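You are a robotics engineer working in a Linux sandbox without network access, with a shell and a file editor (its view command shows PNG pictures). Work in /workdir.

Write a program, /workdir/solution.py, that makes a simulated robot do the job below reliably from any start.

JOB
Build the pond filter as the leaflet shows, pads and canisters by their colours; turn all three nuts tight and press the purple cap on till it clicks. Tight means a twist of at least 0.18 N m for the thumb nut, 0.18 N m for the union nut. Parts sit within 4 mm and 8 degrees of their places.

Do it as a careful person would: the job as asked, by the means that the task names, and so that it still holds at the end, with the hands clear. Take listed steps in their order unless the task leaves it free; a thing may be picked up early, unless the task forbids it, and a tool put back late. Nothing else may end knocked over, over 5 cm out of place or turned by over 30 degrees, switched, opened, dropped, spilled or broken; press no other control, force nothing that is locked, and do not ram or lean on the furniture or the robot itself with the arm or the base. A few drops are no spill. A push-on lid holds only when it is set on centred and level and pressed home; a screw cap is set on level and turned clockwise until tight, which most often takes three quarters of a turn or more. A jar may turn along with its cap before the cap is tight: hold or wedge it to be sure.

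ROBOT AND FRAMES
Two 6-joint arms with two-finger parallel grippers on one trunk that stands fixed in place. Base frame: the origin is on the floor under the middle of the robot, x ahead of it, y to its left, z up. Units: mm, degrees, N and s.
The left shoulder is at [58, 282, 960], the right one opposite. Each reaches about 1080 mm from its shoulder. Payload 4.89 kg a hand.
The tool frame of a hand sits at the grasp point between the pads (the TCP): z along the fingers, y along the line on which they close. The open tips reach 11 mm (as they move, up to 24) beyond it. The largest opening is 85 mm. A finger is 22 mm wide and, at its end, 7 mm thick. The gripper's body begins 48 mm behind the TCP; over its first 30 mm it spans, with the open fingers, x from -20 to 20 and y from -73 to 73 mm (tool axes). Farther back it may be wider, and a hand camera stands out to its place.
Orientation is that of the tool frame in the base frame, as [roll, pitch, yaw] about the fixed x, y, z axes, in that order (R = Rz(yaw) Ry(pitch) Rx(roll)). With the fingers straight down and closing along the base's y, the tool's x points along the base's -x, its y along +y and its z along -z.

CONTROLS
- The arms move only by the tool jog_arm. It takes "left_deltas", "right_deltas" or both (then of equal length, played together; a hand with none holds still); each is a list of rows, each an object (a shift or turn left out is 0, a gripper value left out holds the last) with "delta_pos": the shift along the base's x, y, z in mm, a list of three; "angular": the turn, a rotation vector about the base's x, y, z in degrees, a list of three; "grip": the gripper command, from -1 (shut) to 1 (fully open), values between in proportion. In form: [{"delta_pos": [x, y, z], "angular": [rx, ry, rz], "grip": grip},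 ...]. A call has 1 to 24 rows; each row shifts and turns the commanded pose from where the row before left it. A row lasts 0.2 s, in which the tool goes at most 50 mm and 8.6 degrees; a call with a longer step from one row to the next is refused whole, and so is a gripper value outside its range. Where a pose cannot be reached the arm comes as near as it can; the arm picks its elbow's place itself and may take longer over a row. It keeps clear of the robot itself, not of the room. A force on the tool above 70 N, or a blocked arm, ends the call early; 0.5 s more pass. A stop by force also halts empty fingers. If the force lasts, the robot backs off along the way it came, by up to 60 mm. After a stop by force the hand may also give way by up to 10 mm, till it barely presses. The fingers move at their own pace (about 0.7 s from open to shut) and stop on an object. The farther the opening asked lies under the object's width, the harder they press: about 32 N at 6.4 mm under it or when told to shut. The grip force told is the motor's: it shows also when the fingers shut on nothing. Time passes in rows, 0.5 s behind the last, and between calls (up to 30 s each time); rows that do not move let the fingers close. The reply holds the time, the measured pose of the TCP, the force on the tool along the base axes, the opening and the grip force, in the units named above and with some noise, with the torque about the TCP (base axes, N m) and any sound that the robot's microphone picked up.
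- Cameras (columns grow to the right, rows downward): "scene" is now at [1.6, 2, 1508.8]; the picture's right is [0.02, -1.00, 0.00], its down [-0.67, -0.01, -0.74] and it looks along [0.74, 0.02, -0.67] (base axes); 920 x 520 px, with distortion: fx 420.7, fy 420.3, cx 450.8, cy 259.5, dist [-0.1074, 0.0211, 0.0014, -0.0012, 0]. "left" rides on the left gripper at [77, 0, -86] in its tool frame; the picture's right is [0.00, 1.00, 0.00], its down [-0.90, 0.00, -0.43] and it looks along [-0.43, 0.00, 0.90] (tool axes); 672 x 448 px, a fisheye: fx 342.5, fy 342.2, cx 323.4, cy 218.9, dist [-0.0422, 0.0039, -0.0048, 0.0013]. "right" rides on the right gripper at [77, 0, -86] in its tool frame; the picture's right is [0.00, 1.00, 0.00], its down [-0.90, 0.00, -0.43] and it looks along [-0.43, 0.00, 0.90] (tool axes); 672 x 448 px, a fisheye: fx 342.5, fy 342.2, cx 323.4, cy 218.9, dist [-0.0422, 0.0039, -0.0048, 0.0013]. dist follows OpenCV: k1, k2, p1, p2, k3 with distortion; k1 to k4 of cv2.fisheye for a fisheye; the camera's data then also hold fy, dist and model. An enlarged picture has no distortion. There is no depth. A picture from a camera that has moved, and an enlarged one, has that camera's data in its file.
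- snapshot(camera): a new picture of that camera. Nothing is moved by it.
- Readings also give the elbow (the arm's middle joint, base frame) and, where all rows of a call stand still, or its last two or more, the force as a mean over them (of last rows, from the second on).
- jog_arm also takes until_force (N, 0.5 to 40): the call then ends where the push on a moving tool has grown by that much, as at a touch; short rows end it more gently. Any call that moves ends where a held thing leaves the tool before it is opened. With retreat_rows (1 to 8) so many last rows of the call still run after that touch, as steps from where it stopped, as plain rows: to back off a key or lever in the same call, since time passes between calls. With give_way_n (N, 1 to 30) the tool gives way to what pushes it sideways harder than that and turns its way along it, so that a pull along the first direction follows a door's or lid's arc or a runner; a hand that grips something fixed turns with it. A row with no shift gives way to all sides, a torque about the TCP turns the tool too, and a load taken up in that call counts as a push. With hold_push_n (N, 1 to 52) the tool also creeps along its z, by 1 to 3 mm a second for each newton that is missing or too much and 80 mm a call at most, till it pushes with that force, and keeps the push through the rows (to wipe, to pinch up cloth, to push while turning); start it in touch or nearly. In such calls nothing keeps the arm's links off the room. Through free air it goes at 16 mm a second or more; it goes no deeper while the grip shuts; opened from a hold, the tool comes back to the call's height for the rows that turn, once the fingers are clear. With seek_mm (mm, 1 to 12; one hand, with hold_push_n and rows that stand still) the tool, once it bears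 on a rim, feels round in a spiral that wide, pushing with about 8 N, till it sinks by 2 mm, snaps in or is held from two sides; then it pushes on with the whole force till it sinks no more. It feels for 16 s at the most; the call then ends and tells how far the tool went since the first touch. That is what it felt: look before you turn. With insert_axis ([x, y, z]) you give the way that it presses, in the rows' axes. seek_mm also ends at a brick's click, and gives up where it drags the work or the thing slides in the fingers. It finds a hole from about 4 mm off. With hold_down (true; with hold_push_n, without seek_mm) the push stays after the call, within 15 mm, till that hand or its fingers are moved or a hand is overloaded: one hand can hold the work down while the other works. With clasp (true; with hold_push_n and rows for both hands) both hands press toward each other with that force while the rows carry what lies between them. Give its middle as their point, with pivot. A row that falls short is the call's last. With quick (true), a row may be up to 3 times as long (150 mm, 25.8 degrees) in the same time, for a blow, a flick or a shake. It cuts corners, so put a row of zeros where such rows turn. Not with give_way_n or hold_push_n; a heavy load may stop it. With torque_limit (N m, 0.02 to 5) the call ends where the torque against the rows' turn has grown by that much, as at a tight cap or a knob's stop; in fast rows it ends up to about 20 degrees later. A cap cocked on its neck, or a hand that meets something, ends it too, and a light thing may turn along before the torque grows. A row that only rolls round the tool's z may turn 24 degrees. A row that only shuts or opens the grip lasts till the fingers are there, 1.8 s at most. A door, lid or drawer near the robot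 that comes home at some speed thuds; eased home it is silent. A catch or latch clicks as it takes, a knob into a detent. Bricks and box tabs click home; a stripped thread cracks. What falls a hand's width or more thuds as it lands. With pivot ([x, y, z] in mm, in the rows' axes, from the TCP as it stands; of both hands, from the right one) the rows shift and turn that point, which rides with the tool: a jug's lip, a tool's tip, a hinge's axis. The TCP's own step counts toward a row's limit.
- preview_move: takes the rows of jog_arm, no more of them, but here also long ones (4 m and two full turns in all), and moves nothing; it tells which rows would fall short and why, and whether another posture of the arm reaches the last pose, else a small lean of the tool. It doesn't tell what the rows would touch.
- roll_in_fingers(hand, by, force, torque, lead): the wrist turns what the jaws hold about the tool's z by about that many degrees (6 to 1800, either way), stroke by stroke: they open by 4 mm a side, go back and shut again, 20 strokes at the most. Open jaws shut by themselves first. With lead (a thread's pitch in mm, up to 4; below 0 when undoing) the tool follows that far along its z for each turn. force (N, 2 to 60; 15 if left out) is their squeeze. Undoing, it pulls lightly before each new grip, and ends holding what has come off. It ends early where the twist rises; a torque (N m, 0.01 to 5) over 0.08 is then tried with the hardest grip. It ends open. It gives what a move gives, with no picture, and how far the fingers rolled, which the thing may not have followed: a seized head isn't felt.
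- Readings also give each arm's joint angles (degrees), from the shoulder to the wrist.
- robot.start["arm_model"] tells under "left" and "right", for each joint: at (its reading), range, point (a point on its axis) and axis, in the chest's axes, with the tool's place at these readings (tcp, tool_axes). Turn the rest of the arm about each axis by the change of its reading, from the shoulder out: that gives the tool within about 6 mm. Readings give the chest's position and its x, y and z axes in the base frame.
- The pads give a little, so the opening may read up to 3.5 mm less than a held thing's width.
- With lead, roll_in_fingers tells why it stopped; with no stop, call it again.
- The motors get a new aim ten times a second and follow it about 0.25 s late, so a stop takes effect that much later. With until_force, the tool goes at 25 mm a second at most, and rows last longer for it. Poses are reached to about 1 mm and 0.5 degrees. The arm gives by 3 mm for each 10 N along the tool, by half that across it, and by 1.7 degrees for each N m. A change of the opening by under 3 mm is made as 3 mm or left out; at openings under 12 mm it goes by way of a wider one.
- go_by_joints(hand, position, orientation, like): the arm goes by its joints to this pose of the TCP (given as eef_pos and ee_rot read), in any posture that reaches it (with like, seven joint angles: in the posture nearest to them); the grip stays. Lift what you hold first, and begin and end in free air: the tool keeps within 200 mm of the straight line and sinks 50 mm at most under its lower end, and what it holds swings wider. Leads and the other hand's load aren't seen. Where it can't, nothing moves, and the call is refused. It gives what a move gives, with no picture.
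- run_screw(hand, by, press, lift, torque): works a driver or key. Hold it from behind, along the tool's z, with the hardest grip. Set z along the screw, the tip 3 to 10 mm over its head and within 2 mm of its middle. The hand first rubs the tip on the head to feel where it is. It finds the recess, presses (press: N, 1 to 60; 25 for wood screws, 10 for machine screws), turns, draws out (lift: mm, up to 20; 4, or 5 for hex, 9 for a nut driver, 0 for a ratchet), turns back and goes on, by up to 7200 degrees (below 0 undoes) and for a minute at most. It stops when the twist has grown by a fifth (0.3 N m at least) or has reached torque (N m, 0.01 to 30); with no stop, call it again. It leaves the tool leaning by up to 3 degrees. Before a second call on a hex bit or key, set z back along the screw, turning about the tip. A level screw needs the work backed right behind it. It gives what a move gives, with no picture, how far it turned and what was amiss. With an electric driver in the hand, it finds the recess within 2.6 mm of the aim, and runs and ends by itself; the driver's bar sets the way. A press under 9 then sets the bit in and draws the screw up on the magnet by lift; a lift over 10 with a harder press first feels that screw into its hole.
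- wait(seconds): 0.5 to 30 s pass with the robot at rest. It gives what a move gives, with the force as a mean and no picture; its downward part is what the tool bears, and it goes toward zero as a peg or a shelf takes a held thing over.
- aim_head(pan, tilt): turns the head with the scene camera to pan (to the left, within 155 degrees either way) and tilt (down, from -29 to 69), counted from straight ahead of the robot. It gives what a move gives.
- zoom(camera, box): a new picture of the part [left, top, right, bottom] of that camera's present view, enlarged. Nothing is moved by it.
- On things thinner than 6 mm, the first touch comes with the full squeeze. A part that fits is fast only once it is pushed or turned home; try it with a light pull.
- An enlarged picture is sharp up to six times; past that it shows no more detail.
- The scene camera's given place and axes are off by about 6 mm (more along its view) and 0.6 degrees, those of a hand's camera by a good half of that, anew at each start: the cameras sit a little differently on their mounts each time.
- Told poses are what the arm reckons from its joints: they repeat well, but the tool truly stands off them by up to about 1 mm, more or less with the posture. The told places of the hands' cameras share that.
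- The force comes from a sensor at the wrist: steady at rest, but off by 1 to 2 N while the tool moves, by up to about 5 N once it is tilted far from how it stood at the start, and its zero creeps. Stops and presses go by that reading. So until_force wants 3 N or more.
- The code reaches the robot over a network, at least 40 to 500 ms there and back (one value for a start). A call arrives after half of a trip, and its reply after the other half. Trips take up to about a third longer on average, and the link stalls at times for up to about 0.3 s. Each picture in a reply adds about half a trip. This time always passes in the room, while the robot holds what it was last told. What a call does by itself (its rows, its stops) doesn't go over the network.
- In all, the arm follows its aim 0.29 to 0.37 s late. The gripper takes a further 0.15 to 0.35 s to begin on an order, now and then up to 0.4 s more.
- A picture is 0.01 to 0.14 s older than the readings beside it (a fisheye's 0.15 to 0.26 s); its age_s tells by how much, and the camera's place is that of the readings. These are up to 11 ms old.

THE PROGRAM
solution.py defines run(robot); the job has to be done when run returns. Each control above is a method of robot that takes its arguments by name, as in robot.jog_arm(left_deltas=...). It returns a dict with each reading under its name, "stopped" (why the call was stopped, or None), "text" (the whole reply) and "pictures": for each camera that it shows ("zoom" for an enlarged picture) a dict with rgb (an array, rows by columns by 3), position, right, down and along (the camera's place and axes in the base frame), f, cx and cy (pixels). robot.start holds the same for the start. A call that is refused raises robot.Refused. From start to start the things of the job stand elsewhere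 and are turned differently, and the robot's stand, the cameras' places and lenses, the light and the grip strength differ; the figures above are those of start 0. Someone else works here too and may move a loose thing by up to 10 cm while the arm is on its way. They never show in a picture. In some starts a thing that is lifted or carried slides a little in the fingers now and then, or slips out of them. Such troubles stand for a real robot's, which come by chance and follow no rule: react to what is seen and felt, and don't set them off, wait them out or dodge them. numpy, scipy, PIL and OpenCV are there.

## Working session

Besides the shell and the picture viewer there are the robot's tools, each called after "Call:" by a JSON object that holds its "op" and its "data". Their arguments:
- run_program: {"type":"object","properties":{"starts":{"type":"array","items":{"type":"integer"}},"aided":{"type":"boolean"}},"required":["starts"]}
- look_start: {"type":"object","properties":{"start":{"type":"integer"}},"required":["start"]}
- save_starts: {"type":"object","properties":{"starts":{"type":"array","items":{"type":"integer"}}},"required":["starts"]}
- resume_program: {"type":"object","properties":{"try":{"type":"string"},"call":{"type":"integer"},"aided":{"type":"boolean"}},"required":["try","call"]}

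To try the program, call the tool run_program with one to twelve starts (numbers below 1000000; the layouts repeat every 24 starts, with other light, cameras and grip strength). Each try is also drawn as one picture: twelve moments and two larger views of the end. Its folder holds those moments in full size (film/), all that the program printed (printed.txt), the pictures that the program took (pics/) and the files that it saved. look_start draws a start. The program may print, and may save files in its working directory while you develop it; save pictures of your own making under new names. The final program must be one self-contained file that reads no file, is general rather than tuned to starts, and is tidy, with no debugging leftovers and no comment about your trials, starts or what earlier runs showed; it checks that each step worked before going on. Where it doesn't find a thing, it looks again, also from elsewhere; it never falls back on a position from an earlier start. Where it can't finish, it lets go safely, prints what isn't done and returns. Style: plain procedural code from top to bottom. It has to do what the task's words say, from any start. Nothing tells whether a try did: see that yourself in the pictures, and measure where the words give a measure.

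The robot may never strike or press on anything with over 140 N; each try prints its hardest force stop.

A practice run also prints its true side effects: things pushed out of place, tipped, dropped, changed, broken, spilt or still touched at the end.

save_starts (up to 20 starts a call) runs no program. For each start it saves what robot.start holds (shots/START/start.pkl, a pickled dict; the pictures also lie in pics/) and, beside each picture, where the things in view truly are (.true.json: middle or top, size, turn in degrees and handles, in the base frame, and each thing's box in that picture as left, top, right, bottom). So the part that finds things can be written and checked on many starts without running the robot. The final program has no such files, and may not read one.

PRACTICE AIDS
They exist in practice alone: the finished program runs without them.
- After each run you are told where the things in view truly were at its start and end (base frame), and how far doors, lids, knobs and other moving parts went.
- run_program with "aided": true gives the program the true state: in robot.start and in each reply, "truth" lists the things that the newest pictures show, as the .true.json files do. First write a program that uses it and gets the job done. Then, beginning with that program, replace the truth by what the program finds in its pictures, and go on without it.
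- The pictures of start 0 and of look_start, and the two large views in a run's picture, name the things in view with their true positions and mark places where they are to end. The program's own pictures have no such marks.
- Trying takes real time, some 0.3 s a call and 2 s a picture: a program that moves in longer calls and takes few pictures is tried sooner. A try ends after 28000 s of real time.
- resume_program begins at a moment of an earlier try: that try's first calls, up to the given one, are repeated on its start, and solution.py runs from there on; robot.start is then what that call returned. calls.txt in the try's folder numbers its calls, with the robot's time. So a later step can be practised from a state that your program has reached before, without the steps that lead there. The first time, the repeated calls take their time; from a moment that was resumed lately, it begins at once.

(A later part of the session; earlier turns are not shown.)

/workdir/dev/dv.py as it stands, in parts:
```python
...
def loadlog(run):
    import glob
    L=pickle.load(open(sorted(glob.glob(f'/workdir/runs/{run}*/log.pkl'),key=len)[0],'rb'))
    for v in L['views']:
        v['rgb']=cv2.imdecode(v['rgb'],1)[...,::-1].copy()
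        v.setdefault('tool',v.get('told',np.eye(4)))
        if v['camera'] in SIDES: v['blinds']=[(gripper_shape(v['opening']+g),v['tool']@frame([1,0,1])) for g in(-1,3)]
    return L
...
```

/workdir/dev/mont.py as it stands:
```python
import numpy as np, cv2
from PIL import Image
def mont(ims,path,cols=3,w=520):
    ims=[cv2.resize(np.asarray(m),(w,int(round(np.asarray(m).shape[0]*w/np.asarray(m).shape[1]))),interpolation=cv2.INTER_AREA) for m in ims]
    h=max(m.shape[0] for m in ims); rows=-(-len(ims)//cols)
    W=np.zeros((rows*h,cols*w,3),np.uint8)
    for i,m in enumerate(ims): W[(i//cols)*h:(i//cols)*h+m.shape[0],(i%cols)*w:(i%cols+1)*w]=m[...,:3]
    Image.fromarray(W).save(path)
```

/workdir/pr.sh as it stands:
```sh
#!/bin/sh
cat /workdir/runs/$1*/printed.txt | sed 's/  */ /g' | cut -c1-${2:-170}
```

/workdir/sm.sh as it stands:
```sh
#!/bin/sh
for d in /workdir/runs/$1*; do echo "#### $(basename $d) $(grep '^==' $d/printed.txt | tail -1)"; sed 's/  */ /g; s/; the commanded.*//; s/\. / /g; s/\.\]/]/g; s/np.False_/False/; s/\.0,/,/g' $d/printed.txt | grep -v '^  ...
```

```bash
cd /workdir && ./sm.sh 028 110 30
```

```text
#### 028_start10 == cap (0, -92, 32.6) True  call 527  t=1345
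 !! 87 stopped in row 5 (left hand): the held thing left the tool
 put False 4.3 call 87
 SCOUR 31 green pad [805 310] 0.88 [805 350 780] t0 TRUE[0.6 0.4 1.4] y-89 t0 7s
 SCOUR 36 brush [1005 310] 0.81 [992 298 781] t1 TRUE[0.6 0.1 0.2] y-6 t0 4s
The pond filter is built.
#### 028_start11 == brush (-30, 101, 6) False  call 262  t=607
 SURVEY scene 12 19 missing ['sleeve'] 11s lying ['thumb nut', 'thumb nut']
 SCOUR 16 sleeve [965 -60] 0.87 [967 -95 792] t0 TRUE[ 0.2 -0.4 -0.3] y173 t0 4s
 !! 145 stopped in row 10 (left hand): the held thing left the tool
 SCOUR 48 brush [885 300] 0.82 [867 317 781] t0 TRUE[-0.4 0.2 -0.1] y-98 t0 5s
 !! 183 stopped in row 4 (left hand): the held thing left the tool
 SCOUR 59 brush [725 460] 0.95 [763 469 756] t90 TRUE[-0.7 -0.3 0.2] y-64 t90 4s
 !! 237 stopped in row 9 (left hand): the held thing left the tool
 SCOUR 73 brush [845 260] 0.92 [893 245 756] t90 TRUE[-0.6 -0.2 0.4] y-85 t90 4s
 plan brush [852 242 756] None 0.7s
 SCOUR 79 brush [845 260] 0.90 [892 245 756] t90 TRUE[-0.4 0 0 ] y-85 t90 5s
 plan brush [852 242 756] None 0.7s
 ASIDE None
== brush (-30, 101, 6) False call 262 t=607
Not done: brush, black canister, white canister, lid, thumb nut, thumb nut, hose tail, union nut, sleeve, lamp
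#### 028_start18 == cap (0, -92, 32.6) True  call 496  t=1252
 FILTER 0 [-0.7 0.7 0 0 0 -0.2] TRUE[-0.2 -0.1 -0.2] y-90 t0
The pond filter is built.
#### 028_start19 == cap (0, -92, 32.6) True  call 501  t=1310
The pond filter is built.
#### 028_start24 == cap (0, -92, 32.6) True  call 484  t=1145
The pond filter is built.
#### 028_start9 == cap (0, -92, 32.6) True  call 502  t=1180
 !! 70 stopped in row 5 (left hand): the held thing left the tool
 put False 4.0 call 70
 SCOUR 27 blue pad [845 300] 0.90 [823 337 778] t38 TRUE[ 0.4 -0.6 -0.3] y-90 t38 6s
The pond filter is built.
```

```bash
cd /workdir && for s in 19 9; do ./pr.sh 028_start$s 130 | grep -v 'm side' | grep -B9 '== blue'; done; grep -h 'inspect.*pad' runs/02[1-8]*/printed.txt | sed 's/  */ /g' | awk '{print}' | sed 's/.*inspect //' | python3 -c "
import sys,re,numpy as np,collections
D=collections.defaultdict(list)
for l in sys.stdin:
    m=re.findall(r'\[([^\]]*)\]',l)
    if len(m)==2: a,b=[np.array(x.split(),float) for x in m]; D[l.split()[1]].append(np.r_[a,b])
np.set_printoptions(precision=1,suppress=True,linewidth=200)
for k,v in D.items(): v=np.array(v); print(k,len(v),v.mean(0),v.std(0),np.sort(np.hypot(v[:,3],v[:,4]))[-8:])
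"
```

```text
 m 24 blue pad [ 1.7 0.1 -0.3 0. -0. -0.4] 0.93 TRUE[-0.8 0.2 -0.1] y-93 t0
 m 24 blue pad [ 1.7 0.1 -0.3 0. -0. -0.4] 0.93 TRUE[-0.8 0.2 -0.1] y-93 t0
 take True blue pad ('left', 1, -20) 24.0 9.1 call 69
 m 25 blue pad [-0.5 0.4 0.6 0.3 1.4 0. ] 0.73 TRUE[ 0.2 0.2 -0.1] y90 t1
 m 25 blue pad [-0.6 0.3 0.6 0.3 1.5 0. ] 0.74 TRUE[ 0.2 0.3 -0.1] y90 t1
 lower True [-0.5 -0.6 -0.2] [0.0, 0.3, 0.8] False 24.0 call 76
 m 27 blue pad [ 0.8 -0.7 1. 0.4 1.5 1.1] 0.68 TRUE[ 1.8 -1.8 -1.4] y93 t0
 m 27 blue pad [ 1.7 -1.9 0.2 -0.4 1.6 2.2] 0.82 TRUE[ 1.4 -0.1 -0.5] y93 t0
 inspect True blue pad [ 1.3 -2.2 0. ] 1.6 TRUE[ 2.7 -2.3 -0.5] y93 t0
== blue pad (0, 20, 6) True call 79 t=208
 m 31 blue pad [ 0.1 -5. -0. -0. -0. -1.5] 0.44 TRUE[ 0.1 1.2 -0.3] y-90 t38
 m 31 blue pad [ 0.3 0.8 -0.1 0. -0. 0.1] 0.84 TRUE[ 0.1 -1.4 -0.2] y-90 t38
 take True blue pad ('left', 1, -20) 23.5 11.8 call 90
 m 32 blue pad [-0.5 -0.3 1.7 -0. 0.1 -0.8] 0.79 TRUE[-0.1 -0.1 0.7] y-89 t1
 m 32 blue pad [-0.5 -0.3 1.7 -0. 0.3 -0.8] 0.79 TRUE[-0.1 -0.1 0.7] y-89 t1
 lower True [ 0.7 0.7 -0.3] [-0.9, 1.2, 0.6] False 23.5 call 96
 m 34 blue pad [ 1.1 1.4 -0.8 -0.4 -0.6 -2.9] 0.74 TRUE[2. 0.4 1.1] y-93 t0
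 m 34 blue pad [ 1.6 2. -1. -1.5 0. -0.2] 0.67 TRUE[ 0.7 -1.1 1.4] y-93 t0
 inspect True blue pad [ 1. 1.5 -0.8] 0.8 TRUE[3. 1.9 0.2] y-93 t0
== blue pad (0, 20, 6) True call 99 t=233
blue 25 [ 0.1  0.3 -0.1  0.6  0.3  0. ] [0.8 0.7 0.5 1.2 0.9 0.3] [1.  1.1 1.4 1.4 3.2 3.5 3.6 3.6]
green 22 [-0.2  0.2  0.   0.5  0.2  0.1] [0.5 0.3 0.2 0.5 0.4 0.3] [0.9 1.  1.1 1.1 1.2 1.2 1.2 1.5]
red 22 [-0.2  0.2  0.   0.2  0.2  0.1] [0.4 0.4 0.4 0.6 0.6 0.3] [1.  1.  1.2 1.3 1.3 1.4 1.6 1.7]
```

```bash
cd /workdir && for f in runs/02[1-8]*/printed.txt; do sed 's/  */ /g' $f | grep 'take True.*pad\|inspect.*pad' | grep -B1 'inspect.*pad.*TRUE' | grep -v '^--' | paste - - | grep "', [1-9]" | sed "s|^|$(basename $(dirname $f))|" | cut -c1-160; done; cd dev; python - <<'E'
from dv import *
L=loadlog('028_start19')
ims=[L['views'][n]['rgb'] for n in (23,27,31)]
L=loadlog('028_start9'); ims+=[L['views'][34]['rgb']]
ims=[np.uint8(255*(i/255)**.7) for i in ims]
mont(ims,'/workdir/pics/a.png',2,640)
E
```

```text
022_start1 take True blue pad ('left', 1, -10) 21.9 19.1 call 62	 inspect True blue pad [-0.2 0.6 -0.6] 0.3 TRUE[ 0.1 -0.4 0.1] y90 t0
022_start5 take True red pad ('left', 1, -40) 20.9 28.2 call 88	 inspect True red pad [ 0.6 1.1 -0.6] 0.9 TRUE[1. 1.3 0.1] y90 t0
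023_start6 take True green pad ('left', 1, -15) 20.8 27.6 call 87	 inspect True green pad [ 1. -0.2 -0.5] 0.2 TRUE[ 1.2 -0.2 0.2] y90 t0
025_start10 take True red pad ('left', 1, 45) 23.2 11.9 call 164	 inspect True red pad [-0.1 0.1 -0.1] 1.6 TRUE[0.2 0.4 0.1] y-90 t0
025_start11 take True red pad ('left', 1, 50) 23.0 12.7 call 179	 inspect True red pad [-1.2 0.2 -0.2] 1.7 TRUE[-1.3 0.1 -0. ] y-90 t0
026_start14 take True green pad ('left', 1, -15) 23.9 11.9 call 203	 inspect True green pad [-0.6 0. -0.5] 0.4 TRUE[-0. 0.4 -0.2] y-90 t0
026_start15 take True red pad ('left', 1, -50) 24.4 7.9 call 199	 inspect True red pad [-0.7 0.5 -0.9] 0.7 TRUE[-0.2 0.3 -0.1] y90 t0
026_start16 take True blue pad ('left', 1, -50) 24.4 10.2 call 224	 inspect True blue pad [ 1.3 0.6 -1.6] 1.1 TRUE[ 2.6 1.9 -0.1] y-93 t0
026_start17 take True blue pad ('left', 1, -20) 23.9 12.7 call 116	 inspect False blue pad [ 2.5 2.1 -0.9] 0.3 TRUE[2.9 2.2 0.1] y87 t0
026_start17 take True blue pad ('left', 1, 0) 23.6 12.5 call 132	 inspect True blue pad [-0.2 0.3 -0.8] 0.4 TRUE[-0.1 0.2 0.1] y90 t0
026_start17 take True green pad ('left', 1, 45) 23.6 12.6 call 188	 inspect True green pad [-0. 0.3 -0.2] 0.4 TRUE[-0. 0.2 0.1] y-90 t0
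026_start17 take True red pad ('left', 1, -45) 23.6 12.6 call 220	 inspect True red pad [ 0.4 -0.5 -0.6] 0.1 TRUE[-0. -0.8 0.1] y90 t0
028_start10 take True red pad ('left', 1, 0) 23.2 11.4 call 135	 inspect True red pad [ 0.2 -0.2 -0.6] 0.3 TRUE[ 1.2 -0.5 0.2] y90 t0
028_start19 take True blue pad ('left', 1, -20) 24.0 9.1 call 69	 inspect True blue pad [ 1.3 -2.2 0. ] 1.6 TRUE[ 2.7 -2.3 -0.5] y93 t0
028_start9 take True blue pad ('left', 1, -20) 23.5 11.8 call 90	 inspect True blue pad [ 1. 1.5 -0.8] 0.8 TRUE[3. 1.9 0.2] y-93 t0
```

View /workdir/pics/a.png

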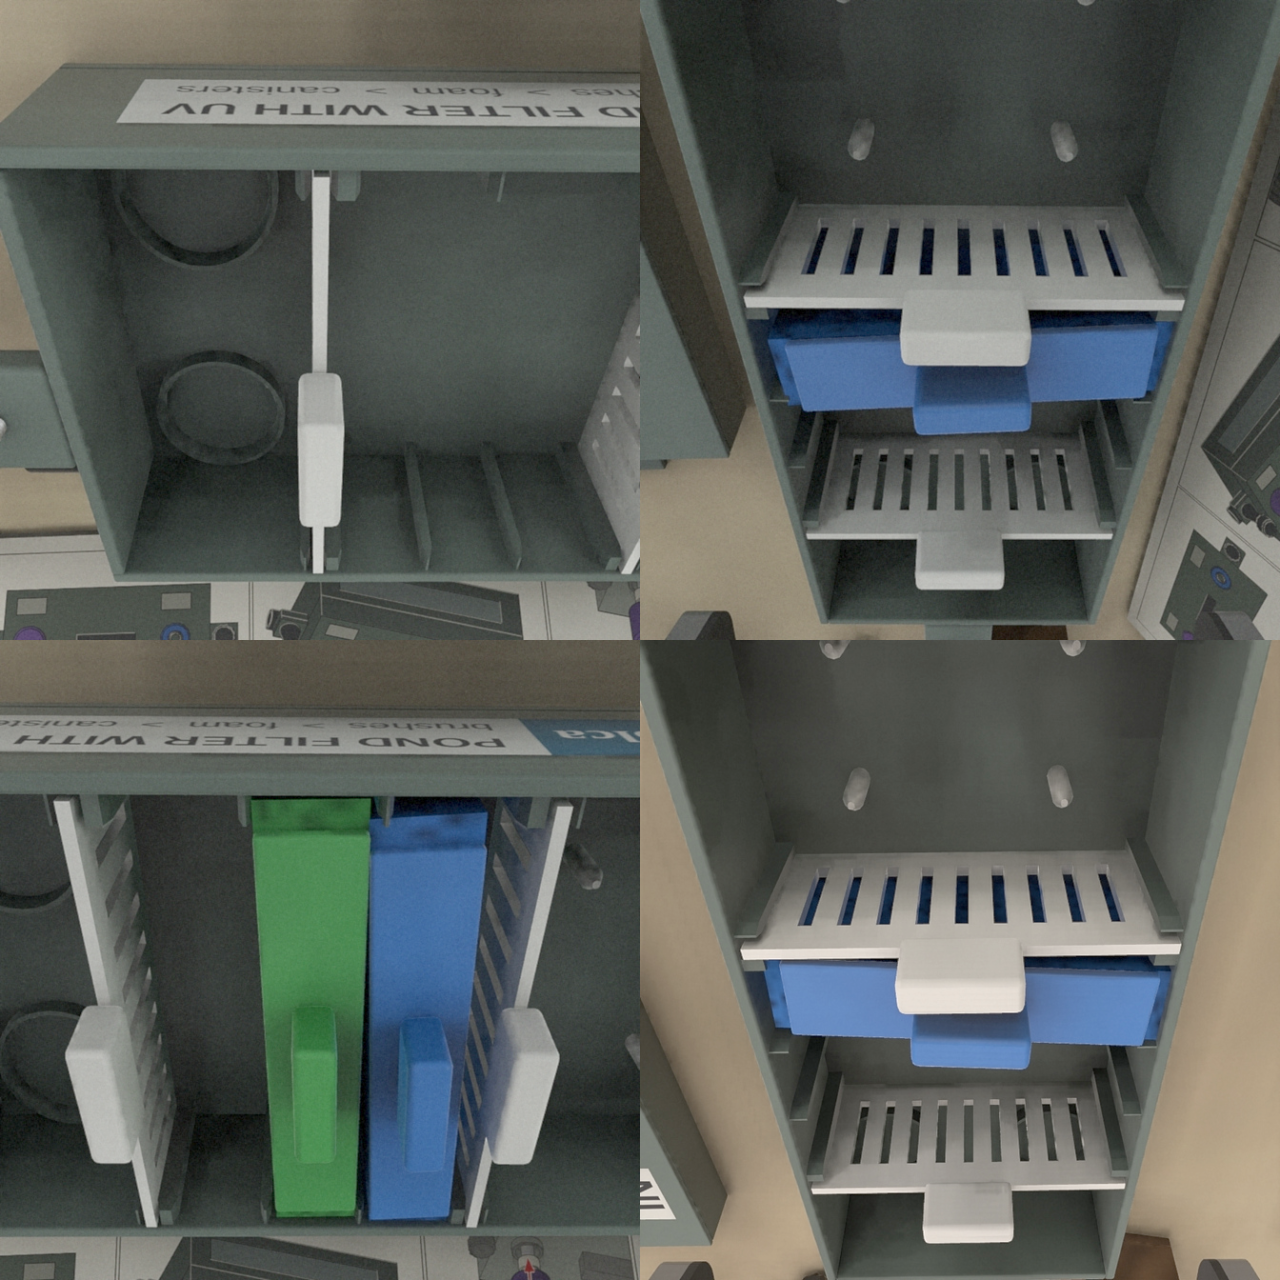

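```bash
cd /workdir && ls && wc -l src/*.py && cat src/p9_job.py src/p8_handling.py
```

```text
build.sh
dev
pics
pr.sh
resume.py
runs
shots
sm.sh
solution.py
src
start0
t1.py
t2.py
t3.py
t4.py
t5.py
t6.py
t7.py
  223 src/p1_shapes.py
  100 src/p2_arms.py
   63 src/p3_pictures.py
  111 src/p4_edges.py
  305 src/p5_search.py
  273 src/p6_planning.py
  205 src/p7_setup.py
  250 src/p8_handling.py
  115 src/p9_job.py
 1645 total


# ---------------------------------------------------------------- the job

def step(kind, on, at, entry, drop=0, proud=0, pitch=0):
    """A part and its seat in the frame of the box or the lid.

    It comes straight down for the last `entry` mm, is let go `drop` above where it comes to
    rest, and rests `proud` of its seat until it is screwed or pressed home.
    """
    return dict(kind=kind, on=on, at=at, entry=entry, drop=drop, proud=proud, pitch=pitch)


STEPS = [
    *(step('plate', 'box', (0, y, 6), 60) for y in (41, -59)),
    step('blue pad', 'box', (0, 20, 6), 46, drop=14),
    step('green pad', 'box', (0, -9, 6), 46, drop=14),
    step('red pad', 'box', (0, -38, 6), 46, drop=14),
    *(step('brush', 'box', (x, y, 6), 60) for x in (30, -30) for y in (65, 101)),
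    step('black canister', 'box', (38, -92, 6), 60),
    step('white canister', 'box', (-38, -92, 6), 60),
    step('lid', 'box', (0, 0, 65.4), 24),
    *(step('thumb nut', 'box', (0, y, 71), 8, proud=6, pitch=1) for y in (-141, 141)),
    step('hose tail', 'lid', (0, 83, 34.1), 11),
    step('union nut', 'lid', (0, 83, 36.3), 45, proud=4, pitch=2.5),
    step('sleeve', 'lid', (0, -92, -48.6), 89, drop=2),
    step('lamp', 'lid', (0, -92, -29.8), 85),
    step('cap', 'lid', (0, -92, 32.6), 38, proud=1),
]


def spares(job, kind):
    return [part for part in known(job, kind) if not part['seated']]


def next_carry(job, step, goal):
    """The best carry for a step. A part that has fallen into the box or onto it comes before the others."""
    parts = spares(job, step['kind'])
    strays = [part for part in parts if (abs(inv(job['box']['pose']) @ part['pose'])[:2, 3] < (64, 157)).all()]
    moves = [plan(job, part, goal, step['entry']) for part in strays or parts]
    return min(filter(None, moves), key=lambda move: move['cost'], default=None), strays or parts


def seat_of(job, step):
    return known(job, step['on'])[0]['pose'] @ frame(step['at'])


def bring(job, step):
    """Brings a part to its seat, in as many carries as it takes. Gives the part, or None."""
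    looked = False
    for _ in range(14):
        seat = seat_of(job, step)
        for part in spares(job, step['kind']):
            if sits(part, seat, step['proud']):
                return part
        move, parts = next_carry(job, step, raised(seat, step['proud'] + step['drop']))
        if not move and not looked:
            take_stock(job, parts)
            looked = True
            continue
        move, looked = move or parts and plan_aside(job, parts[0]), False
        if not move:
            break
        if carry(job, move['part'], move, step['entry'], step['drop']) and move['final']:
            if inspect(job, move['hand'], move['part'], seat, step['proud']):
                return move['part']
            take_stock(job, [move['part']])
    return None


def install(job, step):
    """Brings a part to its seat and fastens it there. True if that is done."""
    job['heard'] = ''
    for _ in range(3):
        part, seat = bring(job, step), seat_of(job, step)
        if not part:
            break
        if tighten(job, part, seat, step['pitch']) if step['pitch'] else not step['proud'] or press(job, part, seat):
            part['seated'] = True
            if step['pitch']:
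                check_filter(job)
            return True
        take_stock(job, [part])
    return False


def let_go(job):
    """Sets down whatever a hand still holds, right where it is, and takes both arms aside."""
    for hand in SIDES:
        tool = job['aim'][hand] = tool_now(job, hand)
        if holding(job, hand):
            follow(job, hand, [raised(tool, job['table'] + 26 - tool[2, 3])], until_force=TOUCH)
            withdraw(job, hand)
    for hand in SIDES:
        park(job, hand)


def new_job(robot):
    pictures = robot.start['pictures']
    job = dict(robot=robot, reading=robot.start, lens=pictures, heard='', things=[], misgrips=[], table=TABLE_GUESS,
               offset=np.zeros(3), mount=dict(left=CAMERA_MOUNT, right=CAMERA_MOUNT, scene=camera_pose(pictures['scene'])))
    job['aim'] = {hand: tool_now(job, hand) for hand in SIDES}
    return job


def run(robot):
    job, remaining = new_job(robot), list(STEPS)
    try:
        if any(get_bearings(job, least_share) for least_share in (.82, .78, .7)):
            while remaining and install(job, remaining[0]):
                remaining.pop(0)
    except robot.Refused as refusal:
        print('The robot refused a move:', refusal)
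    let_go(job)
    print('Not done: ' + ', '.join(step['kind'] for step in remaining) if remaining else 'The pond filter is built.')


# ---------------------------------------------------------------- taking and putting

IN_HAND = np.array([1, .3, .7, .7, 1.5, .7])
TOUCH = 6


def picture_of(job, hand, part, margin=25):
    view = look(job, hand, around(placed(part['pose'], corners_of(SHAPES[part['kind']])), margin))
    return among(view, others(job, part))


def side_view(job, hand, part):
    """The parked hand's picture of a part at the box, with the camera's aim set right on the box or its lid."""
    base = top_of_filter(job)
    points = np.vstack([placed(thing['pose'], corners_of(SHAPES[thing['kind']])) for thing in (base, part)])
    view = look(job, OTHER[hand], around(points, 10))
    seen, _ = measure([among(view, others(job, base))], SHAPES[base['kind']], base['pose'], [1, 1, 2, .15, .15, .2],
                      view['pose'], reach=10)
    return among(dict(view, pose=base['pose'] @ inv(seen) @ view['pose']), others(job, part))


def locate(job, hand, part):
    """Measures a loose part, either way round, with the hand's camera. False if it isn't where it was."""
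    shape, pose = SHAPES[part['kind']], part['pose']
    view = picture_of(job, hand, part)
    corners = placed(pose, corners_of(shape))
    middle = frame((corners.min(0) + corners.max(0)) / 2)
    about = np.array([1, 0, 0]) if is_round(part['kind']) and abs(pose[2, 2]) > .7 else UP
    reverse, *fits = (measure([view], shape, middle @ frame(turn=turn * about) @ inv(middle) @ pose,
                              [3, 3, .2, .05, .05, 6], reach=12)[::-1] for turn in (180, 0))
    if corners[:, 2].min() > job['table'] + 3:
        fits += [measure([view], shape, pose @ frame(turn=[lean, 0, 0]), [2, 2, .2, 2, 2, 3], pose, reach=10)[::-1]
                 for lean in (0, -4, 4)]
    share, part['pose'] = best_of(fits + [(reverse[0] - .05, reverse[1])], 1)[0]
    return share > (.57 if differs(part['pose'], pose, 1.2, 3) else .35)


def descend(job, hand, tool, careful):
    """Goes down to a pose of the tool, feeling its way over the last stretch. False if it touched something."""
    careful = min(careful, job['aim'][hand][2, 3] - tool[2, 3])
    follow(job, hand, [raised(tool, careful)], rest=3)
    return follow(job, hand, [raised(tool, careful - 4), tool], until_force=TOUCH)


def withdraw(job, hand):
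    """Opens the fingers a little, rises clear and opens them wide."""
    tool = job['aim'][hand]
    above = tool_at(hand, tool[:3, 3] + 60 * UP, tool[:3, 2], posture(hand, tool)[1])
    follow(job, hand, [raised(tool, 25), above], opening_now(job, hand) + 2 * NARROW_GAP + 1, pace=25)
    follow(job, hand, [], OPEN, rest=3)


def holding(job, hand):
    return opening_now(job, hand) > 1.5 and job['reading'][hand + '_grip_force'] > 2


def way_out(job, part):
    """The shift along the table that takes a part out from under a tab of the box."""
    x, y, z = placed(inv(job['box']['pose']) @ part['pose'], surface_points(SHAPES[part['kind']], 3)).T
    nearest = abs(y[(abs(x) < 19) & (abs(y) > 122) & (z < 55)]).min(initial=160)
    return frame(job['box']['pose'][:3, 1] * np.sign(y.mean()) * (160 - nearest))


def take(job, part, move):
    """Grips a part as planned and lifts it. False if it has to be looked for or planned for again."""
    hand, width, planned = move['hand'], move['width'], part['pose'] @ move['grip']
    if not (send(job, hand, raised(planned, LIFT)) and locate(job, hand, part)):
        take_stock(job, [part])
        return False
    tool = part['pose'] @ move['grip']
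    if differs(tool, planned, 6, 6):
        return False
    set_fingers(job, hand, width + 2 * move['gap'])
    if descend(job, hand, tool, max(25, job['table'] + TALLEST + 25 - tool[2, 3])):
        set_fingers(job, hand, .75 * width - 3 if 'pad' in part['kind'] else 0)
        part['hold'], part['pose'] = inv(move['grip']), way_out(job, part) @ part['pose']
        clear = part['pose'] @ move['grip']
        if (holding(job, hand) and (not differs(tool, clear, 1, 1) or follow(job, hand, [raised(clear, 2)], until_force=TOUCH))
                and follow(job, hand, [raised(clear, 40)], pace=20)):
            return True
    job['misgrips'].append((part['kind'], *move['way'][:2]))
    withdraw(job, hand)
    take_stock(job, [part])
    return False


def measure_hold(job, part, move):
    """Measures how a part sits in the fingers, allowing for its having slid. False if it isn't seen there."""
    hand = move['hand']
    tool = tool_now(job, hand)
    squash = np.diag([1, opening_now(job, hand) / move['width'] if 'pad' in part['kind'] else 1, 1, 1])
    part['pose'] = tool @ part['hold']
    views = [picture_of(job, hand, part, 45), side_view(job, hand, part)]
    squashed = tool @ squash @ part['hold']
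    firm, slid = (measure(views, SHAPES[part['kind']], squashed, [*IN_HAND * play, .5, .5, .5], tool @ frame([0, 0, 15]), reach)
                  for play, reach in ((1, 6), ([4, 1, 6, 1, 6, 1], 20)))
    pose, share = slid if slid[1] > firm[1] + .08 else firm
    part['pose'] = pose @ inv(squashed) @ part['pose']
    part['hold'] = inv(tool) @ part['pose']
    return share > .4


def lower(job, part, hand, goal, entry, drop):
    """Lowers the held part to its goal, or until it bears. Gives the height that is left."""
    tool = goal @ inv(part['hold'])
    follow(job, hand, [raised(tool, entry + 15)])
    descend(job, hand, raised(tool, 0 if drop else -2), entry + 9)
    part['pose'] = tool_now(job, hand) @ part['hold']
    return part['pose'][2, 3] - goal[2, 3]


def put(job, part, move, goal, entry=0, drop=0):
    """Carries the held part to a goal and lets go of it there. False if it is lost or won't go in."""
    hand = move['hand']
    for x, y, near_enough in ((0, 0, 3), (0, 0, 3), (1, 1, 4.5), (-1, -1, 4.5), (1, -1, 4.5), (-1, 1, 4.5), (0, 0, 9)):
        travel(job, hand, raised(goal @ move['grip'], entry + 25), part)
        part['pose'] = tool_now(job, hand) @ part['hold']
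        if not holding(job, hand):
            break
        if measure_hold(job, part, move) and lower(job, part, hand, frame([x, y, 0]) @ goal, entry, drop) < near_enough:
            withdraw(job, hand)
            part['pose'] = raised(part['pose'], -drop)
            return True
    return False


def carry(job, part, move, entry, drop):
    """Takes a part and puts it at the move's goal; failing that, it goes back to where it stood."""
    if not take(job, part, move):
        return False
    origin, hand = part['pose'], move['hand']
    if put(job, part, move, move['goal'], *((entry, drop) if move['final'] else (LIFT - 25, 0))):
        return True
    if holding(job, hand):
        part['pose'] = origin
        travel(job, hand, raised(origin @ move['grip'], LIFT), part)
        follow(job, hand, [origin @ move['grip']], until_force=TOUCH)
    withdraw(job, hand)
    take_stock(job, [part])
    return False


def sits(part, seat, proud=0):
    """Whether a part is upright in its seat, or at most that much proud of it."""
    middle = middle_of(SHAPES[part['kind']])
    off = placed(part['pose'], middle) - placed(seat, middle)
    turn = 0 if is_round(part['kind']) else angle(part['pose'][:3, 0], seat[:3, 0])
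    return (norm(off - np.clip(off[2], 0, proud) * UP) < 3 and angle(part['pose'][:3, 2], UP) < 6
            and (turn < 6 or turn > 174 and part['kind'] != 'lid'))


def remeasure(part, views, seat):
    fits = [measure(views, SHAPES[part['kind']], pose, spread, reach=reach) for pose, spread, reach in (
        (np.c_[part['pose'][:, :3], seat[:, 3]], [.7, .7, .7, .7, .7, 1], 4), (part['pose'], [2, 2, 3, 3, 3, 2], 12))]
    part['pose'], share = fits[1] if fits[1][1] > fits[0][1] + .08 else fits[0]
    return share > .3


def inspect(job, hand, part, seat, proud=0):
    """Measures a part that has been let go, in doubt also from other sides. True if it sits in its seat."""
    rest = raised(seat, proud)
    if remeasure(part, [picture_of(job, hand, part)], rest) and sits(part, seat, proud):
        return True
    views = [among(view, others(job, part)) for view in close_views(job, placed(seat, middle_of(SHAPES[part['kind']])))]
    return remeasure(part, views, rest) and sits(part, seat, proud)


# ---------------------------------------------------------------- fastening

SNUG, TIGHT, TIGHT_ENOUGH = .27, .32, .24


def best_stroke(job, nut, seat):
    """The hand and its grips, in the nut's frame, along the longest clockwise sweep that it can make."""
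    rolls = {(way, turn): posture(way[0], tool)[1] for way, turn, _, tool, _ in possible_holds(job, nut, seat, [4.5], 35)
             if way[1] == 0}
    strokes = [(-np.inf, (None, 0, 0), [])]
    for way, first in rolls:
        turns = [first]
        while len(turns) < 12 and abs(rolls.get((way, (turns[-1] - 15) % 360), 999) - rolls[way, turns[-1] % 360]) < 60:
            turns.append(turns[-1] - 15)
        strokes.append((len(turns) - (way[2] / 17) ** 2, way, np.arange(first, turns[-1] - 1, -7.5)))
    _, (hand, _, lean), turns = best_of(strokes, 1)[0]
    grip = grip_poses(nut['kind'], 0)[lean]
    return hand, [frame(turn=[0, 0, turn]) @ grip for turn in turns]


def twist_now(job, hand):
    return job['reading'][hand + '_torque'][2]


def pull_tight(job, hand, path):
    """Grips a nut and turns it step by step until it is tight. Gives the highest twist that it bore."""
    slack, highest = twist_now(job, hand), 0
    set_fingers(job, hand, 0)
    for tool in path:
        follow(job, hand, [tool])
        highest = max(highest, twist_now(job, hand) - slack)
        if highest > TIGHT:
            break
    return highest


def tighten(job, nut, seat, pitch):
    """Runs a nut down its thread in quick strokes and pulls it tight in a slow one. True if it is tight and seated."""
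    hand, grips = best_stroke(job, nut, seat)
    opening, axis = GRIPS[nut['kind']][0]['width'] + 9, frame(nut['pose'][:3, 3])
    if len(grips) < 5 or not send(job, hand, raised(axis @ grips[0], 28)):
        return False
    follow(job, hand, [raised(axis @ grips[0], 20), axis @ grips[0]], opening, until_force=TOUCH)
    snug, twist = False, 0
    for _ in range(int((axis[2, 3] - seat[2, 3] + 4) / pitch * 48 / (len(grips) - 1)) + 4):
        deeper = raised(axis, -min(pitch * (len(grips) - 1) / 48, axis[2, 3] - seat[2, 3]))
        path = [pose @ grip for pose, grip in zip(np.linspace(axis, deeper, len(grips)), grips)]
        if snug:
            snug, twist = False, pull_tight(job, hand, path[1:])
        else:
            snug = not follow(job, hand, path[1:], 0, torque_limit=SNUG)
        done = int(np.argmin([norm(turn_between(tool, job['aim'][hand])) for tool in path]))
        axis = path[done] @ inv(grips[done])
        follow(job, hand, [axis @ grip for grip in grips[:max(done, 1):3][::-1]], opening, quick=True)
        if twist > TIGHT_ENOUGH:
            break
    withdraw(job, hand)
    nut['pose'] = axis
    return inspect(job, hand, nut, seat) and twist > TIGHT_ENOUGH


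def clicked(job):
    return 'snap' in job['heard'] or 'click' in job['heard']


def press(job, cap, seat):
    """Presses on the middle of the cap with shut fingertips, harder and harder. True once it has clicked home."""
    (hand, _, _), (_, tool, _) = min(holds(job, cap, seat, lift=70).items(), key=lambda entry: entry[1][0])
    tool = np.c_[tool[:, :3], cap['pose'] @ [0, 0, corners_of(SHAPES['cap'])[:, 2].max(), 1]]
    tool = tool @ frame([9 * np.clip(10 * tool[2, 0], -1, 1), 0, -tip_reach(0)])
    send(job, hand, raised(tool, 25))
    follow(job, hand, [raised(tool, 8)], 0, rest=3)
    follow(job, hand, [raised(tool, -3)], until_force=4)
    for force in (15, 25, 35, 45, 52):
        call(job, 'jog_arm', **{hand + '_deltas': [{}] * 8}, hold_push_n=force, insert_axis=[0, 0, -1])
        if clicked(job):
            break
    job['aim'][hand] = tool_now(job, hand)
    follow(job, hand, [raised(tool, 10)])
    withdraw(job, hand)
    return inspect(job, hand, cap, seat) and clicked(job)
```

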